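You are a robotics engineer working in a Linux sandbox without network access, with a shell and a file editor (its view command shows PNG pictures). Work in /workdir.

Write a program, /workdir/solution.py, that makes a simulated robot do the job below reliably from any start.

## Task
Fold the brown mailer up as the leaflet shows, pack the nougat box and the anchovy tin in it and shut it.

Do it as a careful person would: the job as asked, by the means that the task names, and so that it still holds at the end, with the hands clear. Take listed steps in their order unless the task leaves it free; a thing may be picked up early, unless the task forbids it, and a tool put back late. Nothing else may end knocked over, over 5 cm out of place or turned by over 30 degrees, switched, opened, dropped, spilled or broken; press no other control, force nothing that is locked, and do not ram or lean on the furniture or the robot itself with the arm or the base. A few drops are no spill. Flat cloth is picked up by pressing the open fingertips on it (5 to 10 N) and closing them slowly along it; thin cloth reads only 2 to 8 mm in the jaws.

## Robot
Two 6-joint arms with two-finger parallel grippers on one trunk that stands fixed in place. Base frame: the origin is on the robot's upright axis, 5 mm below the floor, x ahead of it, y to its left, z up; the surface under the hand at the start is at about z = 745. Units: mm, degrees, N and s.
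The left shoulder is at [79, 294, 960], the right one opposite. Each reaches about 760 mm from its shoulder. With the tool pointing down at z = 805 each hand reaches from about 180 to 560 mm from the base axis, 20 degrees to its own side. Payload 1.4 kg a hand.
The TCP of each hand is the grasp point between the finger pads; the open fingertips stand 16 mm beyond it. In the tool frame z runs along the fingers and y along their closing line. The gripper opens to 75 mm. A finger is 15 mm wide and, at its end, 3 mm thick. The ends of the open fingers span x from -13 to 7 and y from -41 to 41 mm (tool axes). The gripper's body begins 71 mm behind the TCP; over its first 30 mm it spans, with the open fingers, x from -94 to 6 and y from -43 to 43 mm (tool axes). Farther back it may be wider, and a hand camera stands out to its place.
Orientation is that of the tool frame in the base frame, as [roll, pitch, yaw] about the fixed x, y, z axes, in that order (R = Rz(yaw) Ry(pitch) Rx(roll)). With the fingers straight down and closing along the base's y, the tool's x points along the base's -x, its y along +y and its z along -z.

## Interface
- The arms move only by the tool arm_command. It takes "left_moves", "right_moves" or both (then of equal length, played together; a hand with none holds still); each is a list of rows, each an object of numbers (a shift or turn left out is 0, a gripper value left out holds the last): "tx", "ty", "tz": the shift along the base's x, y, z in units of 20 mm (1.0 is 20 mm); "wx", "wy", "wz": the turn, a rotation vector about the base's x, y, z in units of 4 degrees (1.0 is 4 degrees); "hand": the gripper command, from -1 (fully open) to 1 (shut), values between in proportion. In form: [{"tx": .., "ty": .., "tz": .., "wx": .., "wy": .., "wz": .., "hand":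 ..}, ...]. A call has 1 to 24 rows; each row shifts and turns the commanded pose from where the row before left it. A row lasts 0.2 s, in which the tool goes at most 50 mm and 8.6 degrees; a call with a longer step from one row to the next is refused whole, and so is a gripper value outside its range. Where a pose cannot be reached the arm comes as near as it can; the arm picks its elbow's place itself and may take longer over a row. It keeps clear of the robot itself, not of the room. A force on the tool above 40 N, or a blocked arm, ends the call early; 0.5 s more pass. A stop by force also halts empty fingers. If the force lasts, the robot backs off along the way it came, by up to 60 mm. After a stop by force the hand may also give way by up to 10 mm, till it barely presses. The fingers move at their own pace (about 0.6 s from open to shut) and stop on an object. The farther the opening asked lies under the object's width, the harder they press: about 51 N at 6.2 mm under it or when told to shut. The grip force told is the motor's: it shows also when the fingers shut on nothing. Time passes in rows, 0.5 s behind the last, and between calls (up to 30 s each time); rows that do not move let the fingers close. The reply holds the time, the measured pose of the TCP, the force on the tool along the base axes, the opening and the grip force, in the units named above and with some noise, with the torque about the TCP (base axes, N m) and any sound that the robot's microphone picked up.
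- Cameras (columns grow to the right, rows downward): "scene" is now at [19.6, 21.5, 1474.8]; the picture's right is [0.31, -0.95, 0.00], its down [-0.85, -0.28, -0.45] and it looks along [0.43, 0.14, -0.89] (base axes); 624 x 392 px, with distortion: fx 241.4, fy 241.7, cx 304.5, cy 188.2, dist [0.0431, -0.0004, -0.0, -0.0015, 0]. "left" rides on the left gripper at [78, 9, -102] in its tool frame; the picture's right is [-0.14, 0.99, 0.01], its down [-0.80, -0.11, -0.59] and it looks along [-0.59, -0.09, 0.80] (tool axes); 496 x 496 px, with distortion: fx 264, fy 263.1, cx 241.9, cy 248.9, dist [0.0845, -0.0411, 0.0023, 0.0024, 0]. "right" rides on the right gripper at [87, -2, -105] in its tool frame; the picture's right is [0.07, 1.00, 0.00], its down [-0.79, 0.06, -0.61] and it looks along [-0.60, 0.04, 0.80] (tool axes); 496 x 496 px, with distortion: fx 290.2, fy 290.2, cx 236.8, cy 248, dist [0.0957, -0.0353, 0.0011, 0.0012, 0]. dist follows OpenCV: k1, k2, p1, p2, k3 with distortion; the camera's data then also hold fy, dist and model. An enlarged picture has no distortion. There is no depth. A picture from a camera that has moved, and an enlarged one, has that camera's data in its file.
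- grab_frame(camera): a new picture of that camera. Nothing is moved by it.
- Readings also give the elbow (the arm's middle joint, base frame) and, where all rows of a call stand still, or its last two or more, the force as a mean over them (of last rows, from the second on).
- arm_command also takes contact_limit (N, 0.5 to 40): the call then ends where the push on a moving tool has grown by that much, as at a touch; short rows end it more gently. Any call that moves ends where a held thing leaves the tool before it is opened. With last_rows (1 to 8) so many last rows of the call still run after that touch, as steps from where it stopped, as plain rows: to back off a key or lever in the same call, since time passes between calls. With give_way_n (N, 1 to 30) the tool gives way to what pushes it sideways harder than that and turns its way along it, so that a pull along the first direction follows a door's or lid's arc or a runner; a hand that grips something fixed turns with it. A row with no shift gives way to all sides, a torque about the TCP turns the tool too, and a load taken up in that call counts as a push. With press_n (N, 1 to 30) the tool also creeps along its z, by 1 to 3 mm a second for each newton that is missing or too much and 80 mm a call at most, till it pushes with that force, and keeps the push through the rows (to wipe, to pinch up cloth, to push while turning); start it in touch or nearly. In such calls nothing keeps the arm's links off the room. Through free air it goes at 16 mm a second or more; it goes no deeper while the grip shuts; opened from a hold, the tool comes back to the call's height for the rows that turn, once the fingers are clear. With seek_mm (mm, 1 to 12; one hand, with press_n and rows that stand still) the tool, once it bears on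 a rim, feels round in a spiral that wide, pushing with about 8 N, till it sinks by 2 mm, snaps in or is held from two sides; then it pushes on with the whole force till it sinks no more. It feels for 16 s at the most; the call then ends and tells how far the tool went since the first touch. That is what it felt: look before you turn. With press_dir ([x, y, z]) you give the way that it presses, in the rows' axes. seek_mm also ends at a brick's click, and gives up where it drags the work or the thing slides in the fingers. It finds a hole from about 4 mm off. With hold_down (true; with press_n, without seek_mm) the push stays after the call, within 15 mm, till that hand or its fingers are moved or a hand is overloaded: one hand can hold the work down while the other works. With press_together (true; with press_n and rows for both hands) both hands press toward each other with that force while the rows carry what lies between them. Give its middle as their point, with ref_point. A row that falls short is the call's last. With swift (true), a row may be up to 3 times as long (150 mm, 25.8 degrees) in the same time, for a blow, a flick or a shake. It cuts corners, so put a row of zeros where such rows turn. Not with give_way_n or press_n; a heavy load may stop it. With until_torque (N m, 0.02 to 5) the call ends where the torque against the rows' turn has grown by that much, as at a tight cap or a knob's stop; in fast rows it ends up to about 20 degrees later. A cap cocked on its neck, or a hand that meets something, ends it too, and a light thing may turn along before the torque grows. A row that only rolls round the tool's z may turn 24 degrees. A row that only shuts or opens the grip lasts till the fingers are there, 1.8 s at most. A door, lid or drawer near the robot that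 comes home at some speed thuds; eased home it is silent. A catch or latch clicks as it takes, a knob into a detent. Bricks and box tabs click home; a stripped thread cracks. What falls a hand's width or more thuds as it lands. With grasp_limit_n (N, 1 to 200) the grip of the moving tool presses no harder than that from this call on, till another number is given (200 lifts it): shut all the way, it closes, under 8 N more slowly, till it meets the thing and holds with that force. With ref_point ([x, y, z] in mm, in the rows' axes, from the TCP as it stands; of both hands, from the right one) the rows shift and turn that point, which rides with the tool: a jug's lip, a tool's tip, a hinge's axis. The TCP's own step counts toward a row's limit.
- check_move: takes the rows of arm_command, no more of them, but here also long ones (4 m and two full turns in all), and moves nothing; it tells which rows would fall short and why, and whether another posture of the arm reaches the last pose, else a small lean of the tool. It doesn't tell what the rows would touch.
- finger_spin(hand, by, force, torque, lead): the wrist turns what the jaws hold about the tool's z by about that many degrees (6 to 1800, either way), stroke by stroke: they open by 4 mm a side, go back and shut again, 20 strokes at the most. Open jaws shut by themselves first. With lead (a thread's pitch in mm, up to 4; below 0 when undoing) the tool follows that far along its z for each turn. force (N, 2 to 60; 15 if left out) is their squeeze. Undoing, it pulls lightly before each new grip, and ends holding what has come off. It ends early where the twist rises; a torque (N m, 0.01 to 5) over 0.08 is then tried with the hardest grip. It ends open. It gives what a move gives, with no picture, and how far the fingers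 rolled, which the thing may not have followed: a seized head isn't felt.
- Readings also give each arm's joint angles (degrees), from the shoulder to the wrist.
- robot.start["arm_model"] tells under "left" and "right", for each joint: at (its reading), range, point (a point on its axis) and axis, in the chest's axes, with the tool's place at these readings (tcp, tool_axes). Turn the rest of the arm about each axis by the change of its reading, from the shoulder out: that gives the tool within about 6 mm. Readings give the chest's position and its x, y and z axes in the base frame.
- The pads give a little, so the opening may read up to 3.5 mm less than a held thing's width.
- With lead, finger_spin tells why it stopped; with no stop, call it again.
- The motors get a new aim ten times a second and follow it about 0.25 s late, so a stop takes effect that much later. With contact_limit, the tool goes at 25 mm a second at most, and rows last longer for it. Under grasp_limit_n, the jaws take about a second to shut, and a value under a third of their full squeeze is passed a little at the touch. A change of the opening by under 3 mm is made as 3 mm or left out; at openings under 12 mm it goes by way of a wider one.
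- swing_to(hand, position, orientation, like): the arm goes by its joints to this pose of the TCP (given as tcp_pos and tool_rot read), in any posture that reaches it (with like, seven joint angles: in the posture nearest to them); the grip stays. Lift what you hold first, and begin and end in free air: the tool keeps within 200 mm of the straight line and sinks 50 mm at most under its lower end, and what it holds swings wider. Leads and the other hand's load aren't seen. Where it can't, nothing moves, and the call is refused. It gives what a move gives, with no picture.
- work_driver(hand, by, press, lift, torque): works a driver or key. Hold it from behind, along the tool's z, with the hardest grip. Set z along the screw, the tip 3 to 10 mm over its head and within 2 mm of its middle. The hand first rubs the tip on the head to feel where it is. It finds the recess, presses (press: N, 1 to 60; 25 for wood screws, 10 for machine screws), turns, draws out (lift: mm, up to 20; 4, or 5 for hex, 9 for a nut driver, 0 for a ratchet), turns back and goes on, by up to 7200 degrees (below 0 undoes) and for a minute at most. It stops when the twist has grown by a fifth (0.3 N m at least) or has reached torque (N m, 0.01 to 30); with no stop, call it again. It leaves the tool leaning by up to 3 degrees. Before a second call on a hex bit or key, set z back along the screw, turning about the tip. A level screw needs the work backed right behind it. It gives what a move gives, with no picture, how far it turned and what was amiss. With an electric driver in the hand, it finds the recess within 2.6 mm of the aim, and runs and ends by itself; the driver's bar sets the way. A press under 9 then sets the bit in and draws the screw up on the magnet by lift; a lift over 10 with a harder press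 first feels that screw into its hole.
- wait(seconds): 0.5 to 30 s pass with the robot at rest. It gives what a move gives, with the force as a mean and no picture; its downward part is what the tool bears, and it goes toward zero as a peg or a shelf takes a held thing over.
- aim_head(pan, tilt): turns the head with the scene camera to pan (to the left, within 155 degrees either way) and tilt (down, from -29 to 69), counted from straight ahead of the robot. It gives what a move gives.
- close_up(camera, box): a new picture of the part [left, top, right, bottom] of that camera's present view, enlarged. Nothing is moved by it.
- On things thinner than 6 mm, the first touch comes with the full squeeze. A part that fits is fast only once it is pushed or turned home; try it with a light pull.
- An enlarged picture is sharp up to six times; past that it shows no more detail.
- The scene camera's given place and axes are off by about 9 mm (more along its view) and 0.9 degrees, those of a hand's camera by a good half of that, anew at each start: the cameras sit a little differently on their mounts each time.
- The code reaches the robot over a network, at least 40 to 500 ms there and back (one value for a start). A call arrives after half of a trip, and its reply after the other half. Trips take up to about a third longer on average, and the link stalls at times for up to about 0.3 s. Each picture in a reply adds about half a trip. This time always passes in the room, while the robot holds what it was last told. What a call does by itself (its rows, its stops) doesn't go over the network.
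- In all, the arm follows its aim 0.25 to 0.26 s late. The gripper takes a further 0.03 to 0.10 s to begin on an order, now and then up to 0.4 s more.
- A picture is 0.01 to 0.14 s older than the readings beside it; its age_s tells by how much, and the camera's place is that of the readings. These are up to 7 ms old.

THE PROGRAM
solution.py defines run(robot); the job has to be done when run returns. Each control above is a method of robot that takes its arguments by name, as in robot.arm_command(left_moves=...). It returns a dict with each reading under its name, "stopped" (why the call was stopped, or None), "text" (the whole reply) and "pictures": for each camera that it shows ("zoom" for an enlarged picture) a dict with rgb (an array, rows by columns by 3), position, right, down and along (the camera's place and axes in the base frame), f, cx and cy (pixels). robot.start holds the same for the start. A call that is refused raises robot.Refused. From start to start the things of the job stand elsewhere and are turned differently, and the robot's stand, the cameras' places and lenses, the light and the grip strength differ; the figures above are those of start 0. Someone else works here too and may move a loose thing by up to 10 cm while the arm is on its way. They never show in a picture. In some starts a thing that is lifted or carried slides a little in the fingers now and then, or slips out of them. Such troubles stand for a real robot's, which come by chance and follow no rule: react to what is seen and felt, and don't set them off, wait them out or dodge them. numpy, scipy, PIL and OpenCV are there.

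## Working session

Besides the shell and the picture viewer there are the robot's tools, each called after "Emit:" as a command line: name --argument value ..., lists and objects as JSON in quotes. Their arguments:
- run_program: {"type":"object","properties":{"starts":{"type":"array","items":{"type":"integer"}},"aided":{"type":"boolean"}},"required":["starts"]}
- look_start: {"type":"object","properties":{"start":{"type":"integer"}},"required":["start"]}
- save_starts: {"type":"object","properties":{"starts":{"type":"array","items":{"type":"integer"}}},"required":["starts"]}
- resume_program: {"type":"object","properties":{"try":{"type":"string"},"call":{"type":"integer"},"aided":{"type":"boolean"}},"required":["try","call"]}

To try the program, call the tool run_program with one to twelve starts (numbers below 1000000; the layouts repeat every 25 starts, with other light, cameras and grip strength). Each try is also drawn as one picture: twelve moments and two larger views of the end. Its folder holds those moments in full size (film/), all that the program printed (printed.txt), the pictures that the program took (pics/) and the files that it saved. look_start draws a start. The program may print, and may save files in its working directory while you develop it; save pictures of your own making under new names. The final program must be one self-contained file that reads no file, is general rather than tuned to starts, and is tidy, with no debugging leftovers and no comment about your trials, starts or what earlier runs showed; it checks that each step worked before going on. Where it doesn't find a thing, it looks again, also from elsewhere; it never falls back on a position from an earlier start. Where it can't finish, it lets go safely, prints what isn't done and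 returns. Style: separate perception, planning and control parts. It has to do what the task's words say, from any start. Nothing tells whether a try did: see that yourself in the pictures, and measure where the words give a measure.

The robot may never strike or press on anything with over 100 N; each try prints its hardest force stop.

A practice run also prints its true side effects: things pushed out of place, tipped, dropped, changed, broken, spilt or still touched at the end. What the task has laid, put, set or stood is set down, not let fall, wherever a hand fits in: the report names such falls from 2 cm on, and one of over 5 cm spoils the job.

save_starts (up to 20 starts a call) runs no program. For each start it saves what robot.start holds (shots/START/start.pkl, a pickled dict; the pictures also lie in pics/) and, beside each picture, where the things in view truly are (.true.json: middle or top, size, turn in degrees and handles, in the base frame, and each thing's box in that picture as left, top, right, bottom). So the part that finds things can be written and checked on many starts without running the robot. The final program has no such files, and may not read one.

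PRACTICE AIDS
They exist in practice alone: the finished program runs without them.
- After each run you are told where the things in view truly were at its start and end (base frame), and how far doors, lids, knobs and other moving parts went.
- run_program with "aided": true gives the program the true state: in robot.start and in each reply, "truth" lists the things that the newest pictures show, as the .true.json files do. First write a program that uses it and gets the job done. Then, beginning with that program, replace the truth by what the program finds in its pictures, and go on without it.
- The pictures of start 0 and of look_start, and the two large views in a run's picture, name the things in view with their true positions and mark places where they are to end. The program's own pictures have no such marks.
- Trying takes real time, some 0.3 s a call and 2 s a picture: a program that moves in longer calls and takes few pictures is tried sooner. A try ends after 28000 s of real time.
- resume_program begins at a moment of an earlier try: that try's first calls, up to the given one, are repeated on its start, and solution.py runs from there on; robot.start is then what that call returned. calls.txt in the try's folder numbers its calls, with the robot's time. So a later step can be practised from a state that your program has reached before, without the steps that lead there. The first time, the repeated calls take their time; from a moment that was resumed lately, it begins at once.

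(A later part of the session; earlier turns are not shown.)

```bash
cd /workdir; cat src/e_hands.py
```

```text
# ======================================================================================
# Control: what the hands do to the mailer and the goods
# ======================================================================================

CREASE_SET = 0.58  # a crease that is held bent for some seconds keeps this share of the bend


class Hands:
    """The single operations. Each starts from the mailer as last seen and leaves it as it is expected to be."""

    def __init__(self, body):
        self.body = body
        self.left, self.right = self.body.arms["left"], self.body.arms["right"]
        self.mailer = None
        self.presses = 0  # on the side that was rolled last

    @property
    def tabs_clicked(self):
        """Whether both tabs of the side that was rolled last have clicked into their slots."""
        return self.body.clicks >= 2

    # --- Basic moves

    def travel(self, arm, way, height=150):
        """Waypoints through free air to a pose, passing over the work at this height or more."""
        level = self.mailer.centre[2] + height
        return [replace(arm.aloft(arm.goal, level), speed=35), replace(arm.aloft(way, level), speed=40, by_joints=True),
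                replace(way, speed=30)]

    def rest(self, *arms):
        away = [arm for arm in arms or (self.left, self.right) if np.linalg.norm(arm.goal.p - READY[arm.hand]) > 1]
        if away:
            self.body.move({arm: self.travel(arm, Way(READY[arm.hand], DOWN), 200) for arm in away})
        for arm in away:
            if arm.astray:
                self.body.swing(arm, READY[arm.hand])

    def stand_aside(self, *arms):
        """Takes the hands out of each other's way and out of the head's view of the table."""
        self.body.move({arm: [replace(arm.aloft(arm.goal, READY[arm.hand][2] - 20), speed=35), aside(arm.hand)]
                        for arm in arms or (self.left, self.right)})

    def in_turn(self, action):
        """Does something with each hand, the less loaded first. One that is held up tries again after the other."""
        waiting = sorted((self.left, self.right), key=lambda arm: np.linalg.norm(arm.load))
        for arm in waiting * 3:
            with suppress(Trouble):
                if arm in waiting:
                    action(arm)
                    waiting.remove(arm)

    def withdraw(self, arm):
        """Lets go of whatever the hand holds or presses, and draws it back."""
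        here = arm.aloft(arm.here, 0)
        arm.move(replace(here, rows=3, **SLACK), Way(width=min(75, arm.opening + 14 * (arm.opening > 1.5)), rows=4),
                 arm.aloft(here.back(70, speed=10), 0))
        self.rest(arm)
        self.stand_aside(arm)

    def expect(self, angles):
        self.mailer = self.mailer.folded(angles)

    def press(self, arm, way, force):
        """Presses the fingertips down, and no harder than it takes for the force to be felt."""
        arm.move(*self.travel(arm, way.above(15)), replace(way, speed=6), Way(force=-0.7 * force * Z, rows=4))
        arm.move(Way(force=-min(force, 1.75 * force - arm.felt[2]) * Z, rows=2))

    def lift_off(self, arm):
        arm.move(Way(rows=4, **SLACK), arm.goal.above(15, speed=8))

    def take(self, arm, grip, opening=55, approach=45):
        """Closes the jaws on a panel's faces."""
        way = grip.way(self.mailer, width=opening, **SLACK)
        arm.move(way.back(approach), replace(way, speed=12), Way(width=0, rows=5), Way(rows=3), grasp_limit_n=35)
        if not 0.8 < arm.opening < 9:
            raise Trouble(f"the jaws missed the {grip.panel}")

    def carry(self, arm, grip, state, **load):
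        """Takes a gripped panel along to another state of the mailer."""
        state = self.mailer.folded(state) if isinstance(state, dict) else state
        arm.move(*grip.path(self.mailer, state, arm.load[:3], **load))
        self.mailer = state

    def let_go(self, arm, opening=40, retreat=45):
        arm.move(Way(rows=3, **SLACK), Way(width=opening, rows=3), Way(), arm.goal.back(retreat, speed=15))

    def pry_up(self, arm, name, goal, along=0.0):
        """Raises a flat flap off the table by rocking the spanning jaws about the finger at its crease."""
        span = Span.across(self.mailer, name, along)
        down = span.way(-3, 75, width=75)
        angle = self.mailer.angles[name]
        arm.move(*self.travel(arm, down.above(12 + span.depth * sin(angle))), Way(), replace(down, speed=4),
                 span.way(-3, 75, 22, 3, rows=3), Way())
        while angle < goal:
            arm.move(span.way(-3, span.depth * cos(angle) + 4, 24, 3 if angle < 5 else 0, width=0), Way(rows=8), grasp_limit_n=12)
            opening = arm.opening
            stroke = min(13 + 1.2 * angle, 55)
            arm.move(*span.swing(-3, stroke, opening, 24, stroke / 16))
            self.body.wait(4)
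            self.note(f"stroke {opening} {self.body.readings[arm.hand+'_grip_force']}", arm, 1)
            slipped = arm.opening < opening - 15
            arm.move(span.way(stroke, 72, 16, width=72, rows=3), Way())
            if slipped:
                break
            angle += 0.9 * (CREASE_SET * (angle + stroke + 3) - angle)
            arm.move(*span.swing(stroke, -3, 72, 16))
        arm.move(Way(rows=3, **SLACK), arm.goal.back(8, speed=4), arm.goal.back(65, speed=20))
        self.expect({name: angle})

    def push_round(self, arm, push, goal, tool=None, dwell=6, most=22):
        """Pushes a panel round to an angle, as hard as it takes, and holds it there for the crease to set."""
        effort, ahead = np.zeros(3), push.angle_of(arm.goal.p)
        for _ in range(50):
            angle = push.angle_of(arm.here.p)
            lag = push.lag(arm.here.p, ahead)
            effort = np.clip(effort + np.clip(0.17 * (lag - np.clip(lag, -1, 1) * (0, 1.5, 1.5)), -1.5, 1.5), -3, (most, 3, 3))
            ahead = min(ahead + 12, angle + 20, goal)
            arm.move(Way(push.at(ahead), tool and tool(ahead), push.frame(ahead) @ effort, rows=2))
            angle > 125 and self.trace(f"{angle:.0f}/{effort[0]:.0f}")
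            dwell -= angle > goal - 5 or effort[0] == most
            if dwell < 0:
                break
        self.note("pushed", arm, 1)
        rest = CREASE_SET * angle
        arm.move(*[Way(push.at(a), tool and tool(a), max(0, a - rest) / (angle - rest) * push.frame(a) @ effort)
                   for a in np.linspace(angle, rest - 8, 10)])

    def drag(self, paths, goal):
        """Slides and turns the flat blank under two fingertips."""
        plans = dict(zip((self.left, self.right), paths))
        self.body.move({arm: self.travel(arm, ways[0].above(15, **SLACK), 80) for arm, ways in plans.items()})
        self.body.move({arm: [replace(ways[0], speed=5, **SLACK), Way(force=-7 * Z, rows=3)] for arm, ways in plans.items()})
        self.body.follow({arm: ways + ways[-1:] * 2 for arm, ways in plans.items()}, most=vec(4, 4, 0))
        self.note(f"drag {(paths[0][0].p-self.mailer.centre)@self.mailer.axes} to {goal.centre[:2]} {goal.yaw:.0f}", self.left), self.note(f"drag {(paths[1][0].p-self.mailer.centre)@self.mailer.axes}", self.right)
        self.body.move({arm: [replace(arm.aloft(arm.here, 0), rows=3, **SLACK), arm.aloft(arm.here, goal.centre[2] + 30)]
                        for arm in plans})
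        self.mailer = goal

    # --- The folds

    def push_front_wall(self):
        """Slides a fingertip under the pried wall and folds it well past upright, since it springs back."""
        arm, axes = self.right, self.mailer.axes
        push = Push.on(self.mailer, "front wall", (-30, -102))

        def tool(angle):
            return axes @ rot(np.interp(angle, (60, 150), (58, 28)) * X) @ rot(-22 * Y) @ DOWN

        self.hold_base(self.left, (-25, 15), 35)
        outside = Way(self.mailer.at(-30, -135, 0), tool(0), width=0)
        arm.move(*self.travel(arm, outside.above(25), 120), replace(outside, speed=5),
                 Way(self.mailer.at(-30, -98, 0), force=-1.5 * Z, speed=5), Way(rows=2), Way(push.at(18), speed=4, **SLACK))
        self.push_round(arm, push, 162, tool, most=14)
        arm.move(arm.goal.back(60))
        self.lift_off(self.left)
        self.expect({"front wall": 90, "left front ear": -38, "right front ear": -38})

    def hold_base(self, arm, point, lean, pitch=20):
        self.press(arm, Way(self.mailer.at(*point, CARD / 2), rot(-SIDE[arm.hand] * lean * X) @ rot(-pitch * Y) @ DOWN, width=0), 24)

    def lift_lid(self):
        """Takes the tuck flap and pulls the lid up taut, which starts the back wall's crease."""
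        arm = self.left
        self.expect({"tuck": self.mailer.angles["tuck"] + 10})
        grip = Grip("tuck", (0, 247), -60, -1)
        arm.move(*self.travel(arm, grip.way(self.mailer).back(45), 70))
        self.take(arm, grip, 45)
        for wall, lid, tuck, pull, pause in ((8, 2, 33, 6, 0), (45, 15, 5, 7, 3), (80, 15, -15, 7, 5), (48, 8, -8, 0, 0)):
            along = self.mailer.axes @ vec(0, cos(wall + lid + 15), sin(wall + lid + 15))
            self.carry(arm, grip, {"back wall": wall, "lid": lid, "tuck": tuck}, force=pull * along)
            if pause:
                self.body.wait(pause)
        self.let_go(arm, retreat=75)

    def push_back_wall(self):
        """Folds the back wall well past upright from behind, since it springs back."""
        arm, axes = self.left, self.mailer.axes
        push = Push.on(self.mailer, "back wall", (-10, 109))
        from_behind = axes @ rot(-58 * X) @ rot(-22 * Y) @ DOWN
        start = Way(push.at(max(45, self.mailer.angles["back wall"] - 10)) + 15 * axes[:, 1], from_behind, width=0)
        behind = replace(start, p=self.mailer.at(-10, 260, 60))
        over = behind.above(110, R=rot(25 * axes[:, 0]) @ start.R)
        arm.move(*self.travel(arm, over, 230), behind, replace(start, speed=15))
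        self.push_round(arm, push, 162, dwell=7, most=20)
        self.note("sprung", arm, 2)
        arm.move(behind, over)
        self.expect({"back wall": 87, "lid": -44, "tuck": 0, "left back ear": -35, "right back ear": -35})

    def raise_back_wall(self):
        self.hold_base(self.right, (-15, -13), 18)
        if self.mailer.angles["back wall"] < 35:
            self.lift_lid()
            self.note("lifted", self.left, 2)
        self.push_back_wall()
        self.lift_off(self.right)

    def shift(self, stages):
        """Slides the mailer over the table by its front wall, which is set upright by that."""
        arm, grip = self.left, Grip("front wall", (-25, -85), 80, 1)
        arm.move(*self.travel(arm, grip.way(self.mailer, width=50).back(60), 210))
        self.take(arm, grip)
        if self.mailer.spread:
            self.carry(arm, grip, {"front wall": 92})
        for stage in stages:
            self.carry(arm, grip, replace(stage, angles=self.mailer.angles))
        self.let_go(arm)

    def fold_ear(self, side, end):
        arm, name = self.body.arms[side], f"{side} {end} ear"
        push = Push.on(self.mailer, name, (-126 * SIDE[side], 67 if end == "back" else -64))

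        def tool(angle):
            pitch = np.interp(angle, (0, 100), (17, 0)) if end == "back" else 0
            return rot(25 * unit(np.cross(push.onward(max(angle, 90)), Z))) @ tilted(side, 0, pitch, 75)

        first = self.mailer.angles[name] - 22
        outside = Way(push.at(first, 1.75) + 5 * Z, tool(first), width=0, speed=12)
        arm.move(*self.travel(arm, outside.back(110), 120), Way(), outside, Way(push.at(first - 4), speed=8))
        self.push_round(arm, push, 146, tool, dwell=5, most=6)
        arm.move(arm.goal.back(75, speed=15))
        self.expect({name: 86})

    def fold_ears(self, side, ends):
        holder = self.body.arms[OTHER[side]]
        self.hold_base(holder, (15 * SIDE[side], 5), 20, 28)
        for end in ends:
            self.fold_ear(side, end)
        self.lift_off(holder)

    def astride(self, arm, y, z, pitch=30):
        """A pose with the jaws astride the hand's own side of the box."""
        return Way(self.mailer.at(-90.5 * SIDE[arm.hand], y, z), self.mailer.axes @ rot(90 * Z) @ rot(-pitch * Y) @ DOWN)

    def clamp(self, arm, way, force):
        over = way.above(self.mailer.centre[2] + 75 - way.p[2], width=45)
        arm.move(*self.travel(arm, over), Way(), replace(way, speed=12), Way(width=22, rows=2), Way(width=0, rows=6), Way(rows=4),
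                 grasp_limit_n=force)

    def draw_back_wall(self, arm):
        """Draws the back wall upright by its ear, as the lid's weight makes it sag."""
        hinge, upright = self.mailer.at(*PANELS["back wall"].crease), self.astride(arm, 29, 18, 36)
        turns = [rot((wall - 90) * self.mailer.axes[:, 0]) for wall in np.linspace(self.mailer.angles["back wall"], 89, 8)]
        ways = [Way(hinge + turn @ (upright.p - hinge), turn @ upright.R) for turn in turns]
        self.clamp(arm, ways[0], 35)
        arm.move(Way(force=-10 * Z, rows=3), *ways)
        self.body.wait(5)
        self.note("upright", arm, 1)
        self.let_go(arm, 30, 70)
        self.expect({"back wall": 88})

    def roll_side(self, side):
        """Raises an outer wall, rolls the inner wall over the ears and squeezes its tabs into their slots."""
        arm, mailer = self.body.arms[side], self.mailer
        holder = self.body.arms[OTHER[side]]
        out = mailer.axes @ PANELS[f"{side} outer wall"].outward
        axis = np.cross(out, Z)

        def outer_finger(u, z, lean, width=0, inward=0, down=0, torque=0, **details):
            turn = rot(-lean * axis)
            return Way(mailer.centre + u * out + z * Z - turn @ out * width / 2, turn @ rot((mailer.yaw + 90) * Z) @ rot(-22 * Y) @ DOWN,
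                       -inward * out - down * Z, torque * axis, width, **{"speed": 5, "turn": 4, **details})

        def polar(radius, angle, force=0):
            return outer_finger(93.2 + radius * cos(angle), radius * sin(angle), 58, 0, force * sin(angle), -force * cos(angle), speed=8)

        flat, held = mailer.angles[f"{side} outer wall"] < 30, self.astride(holder, 8, 12)
        self.clamp(holder, held, 35)
        self.body.clicks = self.presses = 0
        self.note("clamped", holder, 1)
        if flat:
            self.body.move({holder: [held.above(34, speed=5)], arm: self.travel(arm, polar(155, 4), 120)})
            self.note("lifted", arm, 1)
            arm.move(polar(105, 6))
        holder.move(replace(held, speed=5), Way(force=-10 * Z, rows=3))
        if flat:
            arm.move(polar(102, 15, 0.5), polar(93, 40, 1), polar(82, 65, 1.5), polar(74, 84, 1.5), Way(rows=15), polar(74, 50))
        else:
            arm.move(*self.travel(arm, polar(110, 20), 120))
        arm.move(polar(48, 35), polar(48, 65, 0.5), polar(48, 82, 1.5))
        self.note("outer", arm, 2)
        arm.follow([outer_finger(104, 47, 58, width, 1) for width in (15, 24, 32, 39, 46)], grasp_limit_n=40)
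        arm.follow([outer_finger(103, 48, lean, 46, 0, 2 * cos(lean), 0.04) for lean in (48, 38, 28, 18, 8, 0)])
        self.note("over", arm, 1)
        arm.follow([outer_finger(98, z, 0, 46, 0.5, 3, 0.04) for z in (42, 35, 28, 21, 18)])
        self.note("down", arm, 1)
        arm.follow([outer_finger(96, 17, 0, width, 1) for width in (38, 30, 22, 15)], grasp_limit_n=46)
        self.note("shut", arm, 1)
        self.squeeze_side(arm)
        self.let_go(holder, 30, 80)
        self.press_side(arm)
        self.expect(on_side(side, ROLLED))

    def squeeze_side(self, arm):
        """Squeezes a rolled side till its tabs are over their slots, wipes them in with a light grip and lets go."""
        arm.move(Way(width=15), Way(rows=3), Way(width=0), Way(rows=12), grasp_limit_n=52)
        self.note(f"squeezed {arm.squeeze}", arm, 1)
        arm.move(Way(rows=5), grasp_limit_n=7)
        for _ in range(3):
            if arm.squeeze > 18 and not self.tabs_clicked:  # the gripper has left the small change out
                arm.move(Way(width=14), Way(rows=3), Way(width=8), Way(rows=7), grasp_limit_n=200)
                self.note(f"regrip {arm.squeeze}", arm, 1)
        if not self.tabs_clicked and arm.opening < 12:
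            arm.move(arm.here.above(-11, force=-15 * Z, speed=1.2), Way(rows=4))
            self.note(f"seat {arm.squeeze}", arm, 1)
        arm.move(replace(arm.here, rows=3, **SLACK))
        self.let_go(arm, 30, 70)
        self.note("free", arm, 1)

    def press_side(self, arm):
        """Presses on a rolled side with a finger's flank, which takes its tabs to the bottom of their slots."""
        leaning = self.mailer.axes @ rot(90 * Z) @ tilted(arm.hand, 52, 22)
        self.press(arm, Way(self.mailer.at(-78 * SIDE[arm.hand], 0, 62), leaning, width=0), 23)
        self.body.wait(6)
        self.note(f"top {arm.felt}", arm, 1)
        self.lift_off(arm)
        self.presses += 1

    def seat_tabs(self, side):
        """Takes hold of a side that is rolled in already, and works its tabs home."""
        arm = self.body.arms[side]
        self.clamp(arm, self.astride(arm, 4, 18, 24), 35)
        self.squeeze_side(arm)
        self.press_side(arm)

    def fold_wing(self, side):
        """Folds a wing of the lid well past upright while the other hand holds the box."""
        arm, name = self.body.arms[side], f"{side} lid wing"
        lid, goal = self.mailer.angles["lid"], 155 if self.mailer.angles[name] < 70 else 164

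        def finger(wing, give, force=0.0):
            """The wing's edge rides on the finger's flank until it is upright; then the tip wipes it down."""
            turn, shift = self.mailer.folded({name: wing, "lid": lid + give}).placement(name)
            lean = np.interp(wing, (30, 90), (50, 6))
            R = self.mailer.axes @ rot(90 * Z) @ rot(-40 * Y) @ rot(-lean * SIDE[side] * X) @ DOWN
            if wing <= 90:
                p = turn @ vec(-SIDE[side] * 132, 160, 0) + shift + R @ vec(0, 9 * SIDE[side], np.interp(wing, (50, 90), (24, 18)))
            else:
                p = turn @ vec(-SIDE[side] * 118, 158, -4) + shift
            return Way(p, R, force * turn[:, 2], width=0, speed=8)

        holder, under = self.body.arms[OTHER[side]], finger(-12, 0)
        self.clamp(holder, self.astride(holder, -5, 20), 35)
        holder.move(Way(force=-15 * Z, rows=3))
        arm.move(*self.travel(arm, replace(under, p=under.p - 40 * SIDE[side] * self.mailer.axes[:, 0]), 200), under)
        arm.move(finger(25, 11, 0.5), finger(45, 14, 1), finger(65, 13, 1.5))
        self.note("w65", arm, 1)
        arm.move(finger(90, 6, 2), finger(110, 0, 2.5), finger(130, -8, 2.5), finger(goal, -19, 2.5), Way(rows=20))
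        self.note("wend", arm, 1)
        arm.move(finger(140, -18, 1.5), finger(115, -6, 0.5), finger(92, 0), finger(70, 0), finger(70, 0).back(60))
        self.let_go(holder, 30, 70)
        self.expect({name: 90})

    def fold_tuck(self, goal=120):
        arm = self.left
        grip = Grip("tuck", (0, 247), -60, -1)
        self.hold_base(self.right, (0, -15), 12)
        arm.move(*self.travel(arm, grip.way(self.mailer, width=45).back(45), 200))
        self.take(arm, grip, 45)
        wall = self.mailer.angles["back wall"]
        self.carry(arm, grip, {"lid": 108 - goal - wall, "tuck": goal})
        self.body.wait(5)
        self.note("tucked", arm, 2)
        self.carry(arm, grip, {"lid": 30 - wall, "tuck": CREASE_SET * goal})
        self.let_go(arm, 30, 60)
        self.lift_off(self.right)

    def shut(self):
        """One hand brings the lid down while the other bends the tuck in behind the front wall."""
        left, right, mailer = self.left, self.right, self.mailer
        wall, tuck = mailer.angles["back wall"], min(mailer.angles["tuck"], 80)
        from_front = mailer.axes @ rot(58 * X) @ rot(-22 * Y) @ DOWN

        def on_lid(rise, force=0.0):
            turn, shift = mailer.folded({"lid": rise - wall}).placement("lid")
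            R = mailer.axes @ rot(-np.interp(rise, (60, 130), (58, 32)) * X) @ rot(-22 * Y) @ DOWN
            return Way(turn @ vec(0, np.interp(rise, (45, 138), (200, 180)), -4) + shift, R, force * turn[:, 2], width=0, speed=5)

        def on_tuck(rise, bend, force=0.0):
            turn, shift = mailer.folded({"lid": rise - wall, "tuck": bend}).placement("tuck")
            return Way(turn @ vec(0, 252, -4) + shift, from_front, force * turn[:, 2], width=0, speed=5)

        start = min(wall + mailer.angles["lid"], 138)
        first, stop = on_lid(start - 15), Way(mailer.at(0, -60, 45), from_front, width=0, speed=5)
        left.move(*self.travel(left, replace(first, p=first.p + 45 * mailer.axes[:, 1]), 200), first)
        if start < 115:
            right.move(*self.travel(right, stop.back(25)), stop)
        left.move(*(on_lid(rise, 1) for rise in np.linspace(start, 138, 10)), Way(rows=3))
        self.note("lid138", left, 1)
        if np.linalg.norm(left.here.p - left.goal.p) > 11:
            left.move(on_lid(138, 4), Way(rows=10), on_lid(138, 1.5))
            self.note("lid138", left, 1)
        beside = on_tuck(138, tuck - 25).back(30, speed=15)
        right.move(*([stop.back(70, speed=15), beside] if start < 115 else self.travel(right, beside)))
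        for bend in (tuck, 85, 100, 112):
            right.move(on_tuck(138, bend, (bend - tuck) / 20), Way())
        self.note("tuck112", right, 1)
        for rise in (145, 152, 159):
            self.body.move({left: [on_lid(rise, 2), Way()], right: [on_tuck(rise, 112, 2), Way()]})
        self.note("both159", right, 1)
        right.move(on_tuck(159, 80), on_tuck(159, 80).back(40))
        for rise, force in ((170, 2), (180, 3), (180, 6), (180, 10)):
            left.move(on_lid(rise, force), Way(rows=8))
            self.note(f"home{rise}", left, 1)
        gap = (left.here.p - left.goal.p)[2]
        left.move(Way(rows=4, **SLACK), on_lid(165), on_lid(135), on_lid(135).back(40, speed=15))
        self.expect({"lid": 91, "tuck": 89})
        return gap < 3

    # --- The goods

    def pick(self, arm, way, lift):
        arm.move(way.above(25, width=75), Way(rows=2), replace(way, speed=8), Way(width=0), Way(rows=8), grasp_limit_n=10)
        self.note("picked", arm, 1)
        if 36 < arm.opening < 55:
            arm.move(replace(lift, speed=8), Way(rows=2))
        if not 36 < arm.opening < 55:
            raise Trouble("the jaws do not hold the packet")

    def put(self, arm, way):
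        width = arm.opening
        if width < 36:
            raise Trouble("the packet has slipped out of the jaws")
        arm.move(way.above(14, speed=9))
        arm.follow([way.above(z, **SLACK) for z in (14, 13, 12, 11, 7, 3, 0, -2, -3, -3)])
        self.note("placed", arm, 1)
        arm.move(Way(rows=3, **SLACK), Way(width=min(75, width + 12), rows=3), Way(), replace(arm.aloft(way, way.p[2] + 70), speed=12))
```

```bash
cd /workdir; cat src/c_planning.py src/d_control.py
```

```text
# ======================================================================================
# Planning
# ======================================================================================

class Trouble(Exception):
    """A step could not be done or did not work."""


@dataclass
class Way:
    """A waypoint of the point midway between the fingertips. What is None stays as it was."""
    p: np.ndarray = None
    R: np.ndarray = None
    force: np.ndarray = None  # what the hand is to exert there
    torque: np.ndarray = None
    width: float = None
    speed: float = 25  # mm a row
    turn: float = 6  # degrees a row
    rows: int = 1
    by_joints: bool = False

    def back(self, distance, **changes):
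        return replace(self, p=self.p - distance * self.R[:, 2], **changes)

    def above(self, height, **changes):
        return replace(self, p=self.p + height * Z, **changes)


SLACK = dict(force=np.zeros(3), torque=np.zeros(3))
READY = {"left": vec(290, 350, 950), "right": vec(290, -240, 950)}

WALLS_UP = {"front wall": 90, "back wall": 87, "lid": -44}
HALF_ROLLED = {"outer wall": 52, "wall top": 50, "inner wall": 60}
AJAR = {"lid": 52, "tuck": 68}
ROLLED = {"outer wall": 90, "wall top": 90, "inner wall": 89, "front ear": 90, "back ear": 90}


def on_side(side, angles):
    return {f"{side} {name}": angle for name, angle in angles.items()}


def tilted(hand, lean=0, pitch=0, yaw=0):
    """The tool's axes with the wrist leant to the hand's own side and pitched toward the robot."""
    return rot(-SIDE[hand] * lean * X) @ rot(-pitch * Y) @ rot(SIDE[hand] * yaw * Z) @ DOWN


def aside(hand):
    return Way(vec(290, 420 * SIDE[hand], 1110), tilted(hand, 0, 60, 25), speed=45, by_joints=True)


def viewpoints(hand, blank):
    """Poses like those of the work, from which the hand's camera sees the blank."""
    for lean, pitch, yaw, distance in ((0, 0, 0, 330), (15, 15, 0, 330), (35, 15, 0, 290), (55, 22, 0, 330), (50, 15, -20, 400),
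                                       (20, 28, 0, 300), (0, 30, 0, 300), (-12, 12, -20, 230), (0, 5, -50, 210),
                                       (20, 10, 40, 230), (25, 5, 75, 260), (5, 22, 75, 230)):
        R = tilted(hand, lean, pitch, yaw)
        tip = blank.at(0, 40, 0) + 50 * SIDE[hand] * Y - R @ (vec(82, 0, -120) + distance * unit(vec(-0.25, 0, 1)))
        yield Way(vec(np.clip(tip[0], 290, 410), max(tip[1], -240), tip[2]), R, width=0)


def shortfall(values, least):
    return np.maximum(0, least - values)


class Stations:
    """Where the mailer is to stand for each part of the work."""

    SIDES_REACH = ((221, 132, 63), (226, 158, 167), (430, 55, 131), (304, 135, 363))  # the right hand's outermost places there

    def __init__(self, table, blank):
        def best(xs, ys, yaw, cost):
            places = np.array([(x, y, blank.centre[2]) for x in xs for y in ys])
            return Mailer(places[np.argmin(cost(places))], yaw)

        def cramped(places, yaws, angles={}):
            points = np.vstack([outline for yaw in yaws for outline in Mailer(np.zeros(3), yaw).folded(angles).outlines()])
            return shortfall(table.room(places[:, None] + points).min(axis=1), 35) + shortfall(table.support(places), 100)

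        def detour(places, *stops):
            return 0.1 * np.linalg.norm(places[:, :2] - np.mean(stops, axis=0)[:2], axis=1)

        self.walls = best(range(405, 486, 10), range(50, 161, 10), -3, lambda places: (
            cramped(places, (-8, 2)) + shortfall(table.support(places + 274 * Y), 50)
            + shortfall(560 - 0.8 * places[:, 1], places[:, 0]) + detour(places, (405, 80))))
        self.turning = best(range(335, 506, 10), range(50, 181, 10), -3, lambda places: (
            cramped(places, np.linspace(wrap(blank.yaw), 0, 30)) + detour(places, self.walls.centre)))
        self.sides = best(range(395, 461, 5), range(0, 56, 5), -90, lambda places: (
            shortfall(table.support(places), 95) + detour(places, (410, 0.3 * blank.centre[1]))
            + 0.5 * shortfall(table.headroom(places[:, None] + self.SIDES_REACH @ rot(90 * Z)).min(axis=1), 60)))
        self.pivot = best(range(340, 471, 10), range(20, 201, 10), -45, lambda places: (
            cramped(places, range(-90, 1, 6), WALLS_UP) + detour(places, self.walls.centre, self.sides.centre)))
        self.packing = best(range(410, 451, 5), (10,), 0, lambda places: shortfall(table.support(places), 85) + 0.1 * places[:, 0])

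    def route(self, mailer, goal):
        """The stages from one station to another. With its sides still spread, the mailer turns where there is room."""
        sweeping = mailer.spread and abs(wrap(goal.yaw - mailer.yaw)) > 25
        return [replace(self.pivot, yaw=yaw) for yaw in (mailer.yaw, goal.yaw) if sweeping] + [goal]


def workspace(table, blank, stations):
    """The distance of each cell of the table from what the mailer and the low parts of the hands will sweep."""
    def stages(*route):
        return [first.toward(last, t) for first, last in zip(route, route[1:]) for t in np.linspace(0, 1, 20)]

    turning, walls, sides = stations.turning, stations.walls, stations.sides
    swept = [outline for stage in stages(blank, replace(turning, yaw=blank.yaw), turning, walls) for outline in stage.outlines()]
    swept += [stage.centre + rectangle(450, 150) @ stage.axes.T for stage in stages(walls, *stations.route(walls, sides))]
    swept += [walls.at(-60, 50, 0) + rectangle(210, 640), sides.at(0, -45, 0) + rectangle(200, 750), sides.centre + rectangle(300, 500),
              stations.packing.centre + rectangle(240, 480)]
    return table.signed_distance(~table.grid.mask(swept))


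def parking_places(table, room, packet, others):
    """Places for a packet, from the one that is best out of the way."""
    feet = table.grid.points[::3, ::3].reshape(-1, 3)
    places = []
    for yaw in range(0, 180, 30):
        rim = feet[:, None] + Packet(packet.name, np.zeros(3), yaw).rim
        cost = (shortfall(table.lookup(room, rim).min(axis=1), 35) + 3 * shortfall(table.support(rim).min(axis=1), 25)
                + 3 * shortfall(table.room(rim).min(axis=1), 30) + 0.03 * np.linalg.norm(feet - packet.foot, axis=1)
                + 0.03 * abs(wrap(yaw - packet.yaw, 180))
                + sum(3 * shortfall(np.linalg.norm(feet - other.foot, axis=1), 160) for other in others))
        places += [(cost[i], Packet(packet.name, feet[i], yaw)) for i in np.flatnonzero(cost < 90)]
    return [place for _, place in sorted(places, key=lambda pair: pair[0])]


def packed_place(mailer, name):
    """The packets go one on the other in the middle of the box, where the lid's wings and tuck pass them."""
    beneath = list(WARES.values())[:list(WARES).index(name)]
    return Packet(name, mailer.at(0, 0, CARD / 2 + sum(ware.size[2] for ware in beneath)), mailer.yaw)


DRAG_SPOTS = [(0, 240), (0, 180)] + [(side * x, y) for side in (-1, 1)
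                                     for x, y in ((114, -82), (130, 0), (185, 0), (114, 82), (105, 170))]


def drag_paths(models, table, blank, goal):
    """For each hand, a path for the fingertips on a small panel of the blank, or None if no such pair is in reach."""
    shares = np.linspace(0, 1, 3 + int(abs(wrap(goal.yaw - blank.yaw)) / 4 + np.linalg.norm(goal.centre - blank.centre) / 12))
    paths = [np.array([blank.toward(goal, t).at(*spot, CARD / 2) for t in shares]) for spot in DRAG_SPOTS]
    paths = [np.vstack([path, path[-1] + 10 * unit(path[-1] - path[-2])]) for path in paths if table.support(path).min() > 25]

    def options(model):
        for path in paths:
            for lean, pitch in ((18, 20), (18, 10), (28, 26), (12, 0)):
                R = tilted(model.hand, lean, pitch)
                joints = [model.joints(p, R, 6) for p in path[[0, len(path) // 2, -1]]]
                if all(q is not None and headroom(model, table, q) > 15 for q in joints):
                    yield path, R
                    break

    def worth(pair):
        (left, _), (right, _) = pair
        return -abs((left - right)[:, 1].min() - 240) - shortfall(table.support(np.vstack([left, right])).min(), 70) * 3

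    pairs = [(left, right) for left, right in product(*map(options, models)) if (left[0] - right[0])[:, 1].min() > 140]
    return [[Way(p, R, 4 * unit(onward) - 7 * Z, width=0, rows=2) for p, onward in zip(path, np.gradient(path, axis=0))]
            for path, R in max(pairs, key=worth)] if pairs else None


def headroom(model, table, q):
    """How far the bulky parts of a hand keep from what stands round the table."""
    return table.headroom(hand_bulges(model.hand, q) + model.shift).min() - 35


@dataclass
class Grasp:
    """A hold across a packet's long sides."""
    hand: str
    pitch: float
    yaws: list  # roughly, the tool's turn at each place where it takes or leaves the packet

    def way(self, packet, stage, **details):
        yaw = self.yaws[stage] + wrap(packet.yaw - self.yaws[stage], 180)
        return self.holding(packet.foot, yaw, **details)

    def holding(self, foot, yaw, **details):
        return Way(foot + 4.5 * Z, rot(yaw * Z) @ rot(-self.pitch * Y) @ DOWN, **details)

    def route(self, start, end, obstacles):
        """The straight way from one place to another, no higher than the points of the obstacles demand."""
        feet, yaws = np.linspace(start.foot, end.foot, 25), np.linspace(*wrap(vec(*self.yaws)), 25)
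        for foot, yaw in zip(feet, yaws):
            beneath = np.all(abs((obstacles - foot) @ rot(yaw * Z))[:, :2] < (95, 58), axis=1)
            foot[2] = max([foot[2] + 8, *obstacles[beneath, 2]]) + 22
        feet[:, 2] = ndimage.maximum_filter1d(feet[:, 2], 5)
        return [self.holding(foot, yaw, speed=18) for foot, yaw in zip(feet, yaws)]


def choose_grasp(models, table, start, end):
    """How easily a packet is reached at both places, and with which hand and hold."""
    def ease(model, pitch, yaw, packet):
        way = Grasp(model.hand, pitch, [yaw]).way(packet, 0)
        q, above = model.joints(way.p, way.R), model.joints(way.p + 45 * Z, way.R)
        if q is None or above is None:
            return -np.inf
        leeway = min(12, *np.ravel([q, above] - JOINT_LOW), *np.ravel(JOINT_HIGH - [q, above]))
        return leeway - shortfall(headroom(model, table, q), 25) / 3

    options = []
    for model in models:
        for pitch in (15, 22, 29, 8, 0):
            best = [max((ease(model, pitch, yaw, packet) + cos(yaw), yaw) for yaw in (packet.yaw, packet.yaw + 180))
                    for packet in (start, end)]
            options.append((min(best)[0] - abs(pitch - 15) / 10, Grasp(model.hand, pitch, [yaw for _, yaw in best])))
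    return max(options, key=lambda pair: pair[0])


@dataclass
class Grip:
    """A hold on a panel's two faces: where the fingertips lie and point in the flat blank."""
    panel: str
    point: tuple
    direction: float
    face: int  # 1 if the tool's y points out of the panel's inner face, else -1

    def way(self, mailer, **details):
        R, t = mailer.placement(self.panel)
        return Way(R @ vec(*self.point, 0) + t, R @ tool_frame(heading(self.direction), self.face * Z), **details)

    def path(self, first, last, start=np.zeros(3), force=np.zeros(3)):
        """Carries the panel from one state of the mailer to another while the force changes evenly."""
        turns = [wrap(last.yaw - first.yaw)] + [last.angles[name] - angle for name, angle in first.angles.items()]
        count = int(max(np.linalg.norm(last.centre - first.centre) / 3, *map(abs, turns)) / 5) + 1
        return [self.way(first.toward(last, t), force=start + t * (force - start)) for t in np.arange(1, count + 1) / count]


@dataclass
class Push:
    """A fingertip that turns a panel about its crease by pushing on its outer face."""
    hinge: np.ndarray
    axis: np.ndarray
    lever: np.ndarray  # from the hinge to the fingertip while the panel lies flat

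    @classmethod
    def on(cls, mailer, name, point):
        panel = PANELS[name]
        R, t = mailer.placement(panel.parent)
        tip = vec(*point, -CARD / 2 - 2.5)
        hinge = panel.crease + panel.axis * ((tip - panel.crease) @ panel.axis)
        return cls(R @ hinge + t, R @ panel.axis, R @ (tip - hinge))

    def at(self, angle, stretch=1.0):
        return self.hinge + rot(self.axis * angle) @ self.lever * stretch

    def onward(self, angle):
        return unit(np.cross(self.axis, self.at(angle) - self.hinge))

    def frame(self, angle):
        """The directions along the arc, away from the hinge and along the crease."""
        return np.column_stack([self.onward(angle), unit(self.at(angle) - self.hinge), self.axis])

    def lag(self, p, angle):
        now = self.angle_of(p)
        return (self.at(now) - p) @ self.frame(now) + np.radians(angle - now) * np.linalg.norm(self.lever) * X

    def angle_of(self, p):
        return 90 + atan2((p - self.hinge) @ self.onward(90), (p - self.hinge) @ self.onward(0))


@dataclass
class Span:
    """Open jaws across a flat flap: one finger presses behind its crease, the other takes its edge."""
    pivot: np.ndarray
    outward: np.ndarray
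    upright: np.ndarray
    depth: float

    @classmethod
    def across(cls, mailer, name, along=0.0):
        panel = PANELS[name]
        outward = mailer.axes @ panel.outward
        closing = outward * np.sign(outward[1])
        pivot = mailer.at(*(panel.crease - 7 * panel.outward + along * panel.axis + CARD / 2 * Z))
        return cls(pivot, outward, rot(-10 * closing) @ tool_frame(-Z, closing), max((panel.outline - panel.crease) @ panel.outward))

    def way(self, lean, opening, press=0.0, edge_press=0.0, **details):
        turn = rot(np.cross(self.outward, Z) * lean)
        half = turn @ self.outward * opening / 2
        return Way(self.pivot + half, turn @ self.upright, force=-(press + edge_press) * Z,
                   torque=np.cross(half / 1000, (press - edge_press) * Z), **details)

    def swing(self, first, last, opening, press, step=4.5):
        return [self.way(lean, opening, press) for lean in np.linspace(first, last, int(abs(last - first) / step) + 2)[1:]]


# ======================================================================================
# Control
# ======================================================================================

class Arm:
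    """Turns waypoints into command rows that allow for the joints' friction and softness."""

    def __init__(self, body, hand):
        self.body, self.hand, self.model = body, hand, ArmModel(hand)
        self.width = body.readings[f"{hand}_grip_width"]
        self.astray = False  # a move has fallen short, so the commanded pose is in doubt
        self.start_from(*self.read_pose())

    def start_from(self, p, R):
        self.command = (p, R)
        self.aim = inverse(self.hand, p, R)
        self.trend, self.load = np.zeros(6), np.zeros(6)

    def read_pose(self):
        readings = self.body.readings
        return (vec(*readings[f"{self.hand}_tcp_pos"]),
                Rotation.from_euler("xyz", readings[f"{self.hand}_tool_rot"], degrees=True).as_matrix())

    @property
    def joints(self):
        return inverse(self.hand, *self.read_pose())

    @property
    def opening(self):
        return self.body.readings[f"{self.hand}_grip_width"]

    @property
    def squeeze(self):
        return self.body.readings[f"{self.hand}_grip_force"]

    @property
    def felt(self):
        return self.body.readings[f"{self.hand}_ft_force"]

    @property
    def here(self):
        return Way(*self.model.pose(self.joints))

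    @property
    def goal(self):
        return Way(*self.model.pose(self.aim))

    @property
    def sample(self):
        return self.aim, self.load, self.width

    def reach(self, p, R):
        q = self.model.joints(p, R)
        if q is None:
            raise Trouble(f"the {self.hand} hand cannot reach {np.round(p)}")
        return q

    def aloft(self, way, level):
        """The pose raised to a level, and drawn toward the ready pose as far as the arm's reach demands."""
        turn = rotvec(DOWN @ way.R.T)
        for t in np.linspace(0, 1, 41):
            raised = replace(way, p=vec(*(way.p + t * (READY[self.hand] - way.p))[:2], max(level, way.p[2])), R=rot(t * turn) @ way.R)
            if self.model.joints(raised.p, raised.R) is not None:
                return raised
        raise Trouble(f"the {self.hand} hand cannot get above {np.round(way.p)}")

    def samples(self, ways):
        """Joint angles, load and opening for each row along the waypoints."""
        samples = []
        (p0, R0), q0, load0, width0 = self.model.pose(self.aim), self.aim, self.load, self.width
        for way in ways:
            p, R = p0 if way.p is None else way.p, R0 if way.R is None else way.R
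            load = np.r_[load0[:3] if way.force is None else way.force, load0[3:] if way.torque is None else way.torque]
            width = width0 if way.width is None else way.width
            q, turn = q0 if way.p is None else self.reach(p, R), rotvec(R @ R0.T)
            count = max(way.rows, np.linalg.norm(p - p0) / way.speed, np.linalg.norm(turn) / way.turn,
                        way.by_joints * np.linalg.norm(q - q0) / 7)
            count = int(np.ceil(count))
            for t in np.arange(1, count + 1) / count:
                straight = None if way.by_joints else self.model.joints(p0 + t * (p - p0), rot(t * turn) @ R0)
                joints = q0 + t * (q - q0) if straight is None else straight
                samples.append((joints, load0 + t * (load - load0), width0 + t * (width - width0)))
            p0, R0, q0, load0, width0 = p, R, q, load, width
        return samples

    def row(self, q, load, width):
        """The command row that takes the arm on to these joint angles, so that it exerts this load there."""
        self.trend = np.clip(self.trend + (q - self.aim) / 0.12, -1, 1)
        self.aim, self.load, self.width = q, load, width
        unloaded, give = q + JOINT_FRICTION * self.trend - JOINT_SAG, np.degrees(jacobian(self.hand, q).T @ load / JOINT_STIFFNESS)
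        for part in np.linspace(1, 0.5, 11):
            p, R = forward(self.hand, np.clip(unloaded + part * give, JOINT_LOW + 0.7, JOINT_HIGH - 0.7))
            if clear_of_trunk(self.hand, p, R):
                break
        shift, turn = p - self.command[0], rotvec(R @ self.command[1].T)
        share = 1 / max(1, np.linalg.norm(shift) / 49, np.linalg.norm(turn) / 8.4)
        shift, turn = share * shift, share * turn
        self.command = (self.command[0] + shift, rot(turn) @ self.command[1])
        values = (*shift / 20, *turn / 4, np.clip(1 - width / 37.5, -1, 1))
        return dict(zip(("tx", "ty", "tz", "wx", "wy", "wz", "hand"), map(float, values)))

    def move(self, *ways, **options):
        self.body.move({self: ways}, **options)

    def follow(self, ways, **options):
        self.body.follow({self: ways}, **options)


class Body:
    """The robot: its latest readings and its two arms."""

    def __init__(self, robot):
        self.robot, self.readings = robot, robot.start
        self.clicks = 0  # heard since the count was last cleared
        self.arms = {hand: Arm(self, hand) for hand in SIDE}

    def call(self, control, **arguments):
        try:
            reply = getattr(self.robot, control)(**arguments)
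        except self.robot.Refused as refusal:
            raise Trouble(f"{control} was refused: {refusal}") from None
        if "left_tcp_pos" in reply:
            self.readings = reply
        self.clicks += str(reply.get("heard")).count("click")
        return reply

    def wait(self, seconds):
        self.call("wait", seconds=seconds)

    def move(self, plans, **options):
        """Plays the waypoints of one arm or of both together."""
        samples = {arm: arm.samples(ways) for arm, ways in plans.items()}
        while any(samples.values()):
            count = min(24, max(map(len, samples.values())))
            rows = {arm: [(arm.row(*(todo[i] if i < len(todo) else arm.sample)), dict(vars(arm))) for i in range(count)]
                    for arm, todo in samples.items()}
            reply = self.call("arm_command", **{f"{arm.hand}_moves": [row for row, _ in rows[arm]] for arm in rows}, **options)
            cut = re.search(r"(?:stopped in|out of reach.*?) row (\d+)", reply["text"])
            count = int(cut[1]) if cut else count
            for arm in rows:
                vars(arm).update(rows[arm][count - 1][1])
                del samples[arm][:count]
            if cut or reply["stopped"]:
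                self.recover(reply["stopped"])
                samples = {arm: [arm.sample] * 3 + samples.get(arm, []) for arm in self.arms.values()}

    def recover(self, stop):
        """A stop leaves both arms limp where they are. The move may go on only if it was card giving way in the jaws."""
        harmless = "left the tool" in str(stop)
        for arm in self.arms.values():
            arm.astray = True
            if harmless:
                arm.command = arm.read_pose()
            elif stop:
                arm.start_from(*arm.read_pose())
        if not harmless:
            raise Trouble(f"a move was cut short: {stop or 'out of reach'}")

    def follow(self, plans, most=6, **options):
        """Goes from waypoint to waypoint, and pushes harder the more a hand lags behind."""
        efforts = {arm: np.zeros(3) for arm in plans}
        for ways in zip(*plans.values()):
            for arm in plans:
                lag = arm.goal.p - arm.here.p
                efforts[arm] = np.clip(efforts[arm] + np.clip(0.15 * (lag - np.clip(lag, -1, 1)), -1.5, 1.5), -most, most)
            self.move({arm: [replace(way, force=way.force + efforts[arm])] for arm, way in zip(plans, ways)}, **options)

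    def swing(self, arm, p):
        """Swings through free air to a place, which also makes the commanded pose known exactly."""
        self.call("swing_to", hand=arm.hand, position=p.tolist(), orientation=[180, 0, 180])
        arm.start_from(p, DOWN)
        arm.astray = False
```

View /workdir/runs/082_start4204/film.png

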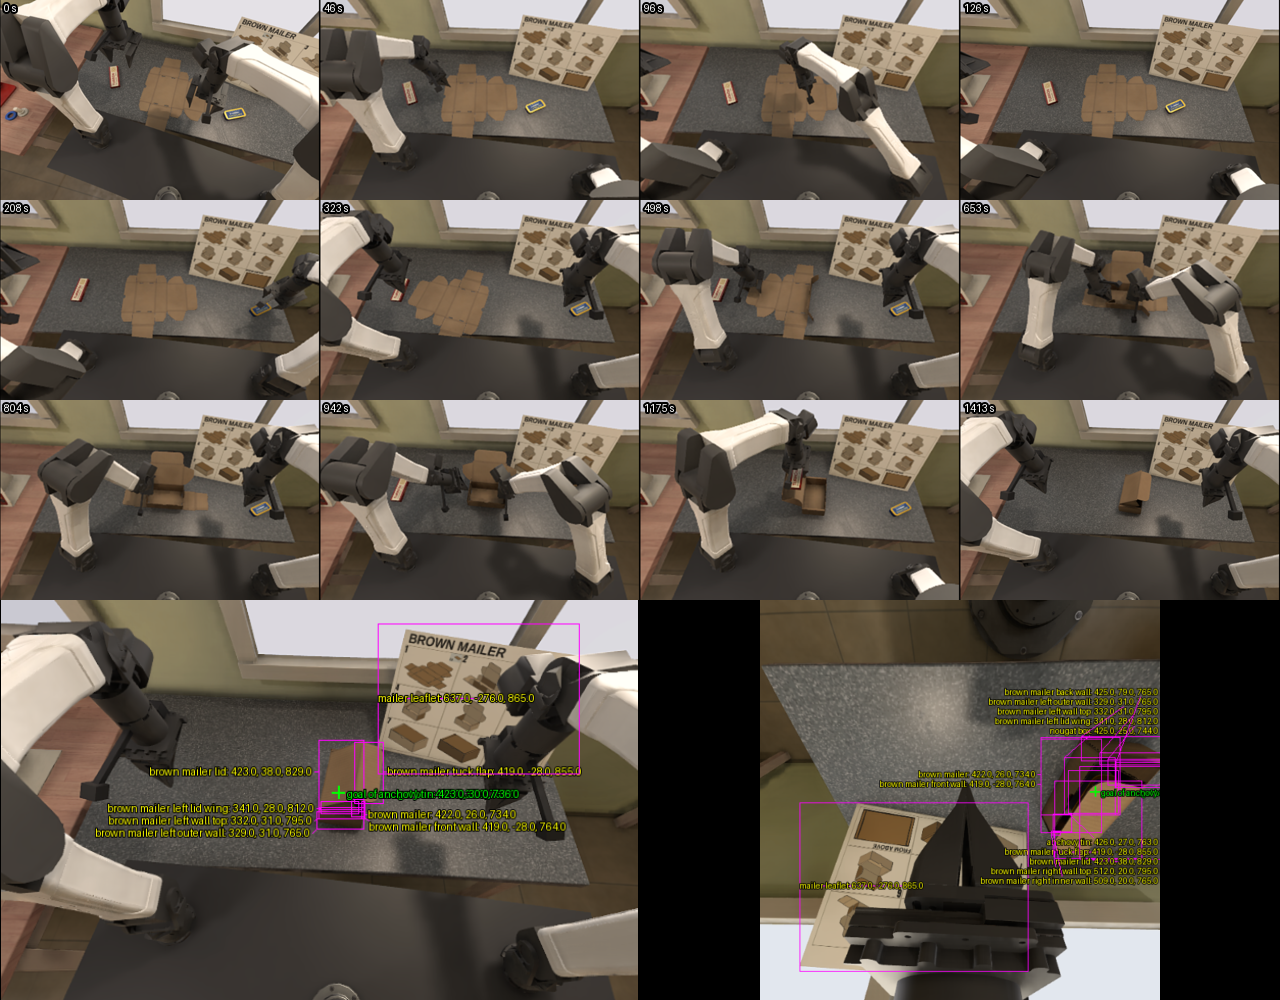

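```bash
cd /workdir; ls runs/082_start4204/pics | tail -30; tail -110 runs/082_start4204/calls.txt | cut -c1-170; cat dev/b.sh; ls dev
```

```text
626_zoom.json
626_zoom.png
633_zoom.json
633_zoom.png
644_zoom.json
644_zoom.png
656_zoom.json
656_zoom.png
662_zoom.json
662_zoom.png
675_zoom.json
675_zoom.png
679_left.json
679_left.png
700_zoom.json
700_zoom.png
702_zoom.json
702_zoom.png
706_right.json
706_right.png
726_zoom.json
726_zoom.png
728_zoom.json
728_zoom.png
751_zoom.json
751_zoom.png
769_zoom.json
769_zoom.png
789_zoom.json
789_zoom.png
618 1151.6 s arm_command
619 1155.2 s arm_command
620 1156.3 s wait
621 1156.3 s grab_frame
622 1162.6 s arm_command
623 1164.4 s arm_command
624 1169.9 s arm_command
625 1175.3 s arm_command
626 1177.9 s arm_command
627 1182.1 s arm_command
628 1182.9 s arm_command
629 1183.7 s arm_command
630 1184.5 s arm_command
631 1185.2 s arm_command
632 1186.2 s arm_command
633 1186.9 s arm_command
634 1187.7 s arm_command
635 1188.5 s arm_command
636 1189.3 s arm_command
637 1190.6 s arm_command
638 1194.2 s arm_command
639 1198.6 s arm_command
640 1202.2 s arm_command
641 1202.3 s close_up
642 1206.4 s arm_command
643 1206.5 s close_up
644 1210.0 s arm_command
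645 1214.2 s arm_command
646 1215.3 s wait
647 1215.4 s grab_frame
648 1221.8 s arm_command
649 1223.6 s arm_command
650 1229.3 s arm_command
651 1231.1 s arm_command
652 1233.9 s arm_command
653 1234.7 s arm_command
654 1235.5 s arm_command
655 1236.2 s arm_command
656 1237.0 s arm_command
657 1238.1 s arm_command
658 1238.9 s arm_command
659 1239.7 s arm_command
660 1240.6 s arm_command
661 1241.4 s arm_command
662 1242.2 s arm_command
663 1245.8 s arm_command
664 1249.8 s arm_command
665 1253.4 s arm_command
666 1253.5 s close_up
667 1257.5 s arm_command
668 1257.6 s close_up
669 1263.4 s arm_command
670 1264.4 s arm_command
671 1269.8 s arm_command
672 1271.0 s arm_command
673 1276.4 s arm_command
674 1280.4 s arm_command
675 1283.4 s arm_command
676 1285.8 s arm_command
677 1287.2 s arm_command
678 1288.4 s arm_command
679 1289.6 s arm_command
680 1291.0 s arm_command
681 1292.4 s arm_command
682 1293.8 s arm_command
683 1297.0 s arm_command
684 1299.8 s arm_command
685 1302.6 s arm_command
686 1305.0 s arm_command
687 1307.4 s arm_command
688 1311.6 s arm_command
689 1316.0 s arm_command
690 1316.1 s close_up
691 1322.7 s arm_command
692 1326.5 s arm_command
693 1330.7 s arm_command
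694 1333.1 s arm_command
695 1334.7 s arm_command
696 1335.9 s arm_command
697 1337.1 s arm_command
698 1338.5 s arm_command
699 1339.9 s arm_command
700 1341.4 s arm_command
701 1344.6 s arm_command
702 1347.4 s arm_command
703 1350.2 s arm_command
704 1352.6 s arm_command
705 1355.0 s arm_command
706 1359.5 s arm_command
707 1363.9 s arm_command
708 1364.0 s close_up
709 1370.7 s arm_command
710 1371.5 s arm_command
711 1375.3 s arm_command
712 1379.5 s arm_command
713 1381.8 s arm_command
714 1383.5 s arm_command
715 1384.6 s arm_command
716 1385.8 s arm_command
717 1387.2 s arm_command
718 1388.6 s arm_command
719 1390.0 s arm_command
720 1393.2 s arm_command
721 1396.0 s arm_command
722 1398.8 s arm_command
723 1401.2 s arm_command
724 1403.7 s arm_command
725 1407.9 s arm_command
726 1412.5 s arm_command
727 1412.6 s close_up
#!/bin/bash
# dev/b.sh 'settings' [run start step]
cd /workdir; cat src/*.py dev/harness.py > solution.py; echo "$1" >> solution.py
if [ -n "$2" ]; then python3 - $2 $3 $4 <<'P'
import sys,glob,pickle
d=f'runs/{sys.argv[1]}_start{sys.argv[2]}'; L=pickle.load(open(d+'/log.pkl','rb')); i,e=[(i,e) for i,e in enumerate(L) if e.get('job',(-1,))[0]==int(sys.argv[3])][-1]
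last=int(open(d+'/calls.txt').read().strip().split('\n')[-1].split()[0])
open('solution.py','a').write(f"RESUME={e['job']!r}\n"); print('resume',d[5:],i+1+last-len(L))
P
fi
python3 -m pyflakes solution.py 2>/dev/null | grep -v "redefinition\|multiple"; python3 -c "import solution"
all0.png
all1.png
an1.py
an2.py
an3.py
an4.py
an5.py
an6.py
an7.py
an8.py
b.sh
base0.py
blank.png
cal.pkl
calls.py
clicks.py
ctl0.py
dry.py
dry2.py
ed.py
exp
feas.py
final.sh
flat0.py
geo.py
harness.py
harness_old.py
kin0.py
leaf.png
leafc.py
lib.py
lint.py
m.png
mont.py
o.sh
rect.py
s.sh
summ.py
t1.py
t10.py
t2.py
t3.py
t4.py
t5.py
t6.py
t7.py
t8.py
t9.py
top.py
top2.py
v.py
```

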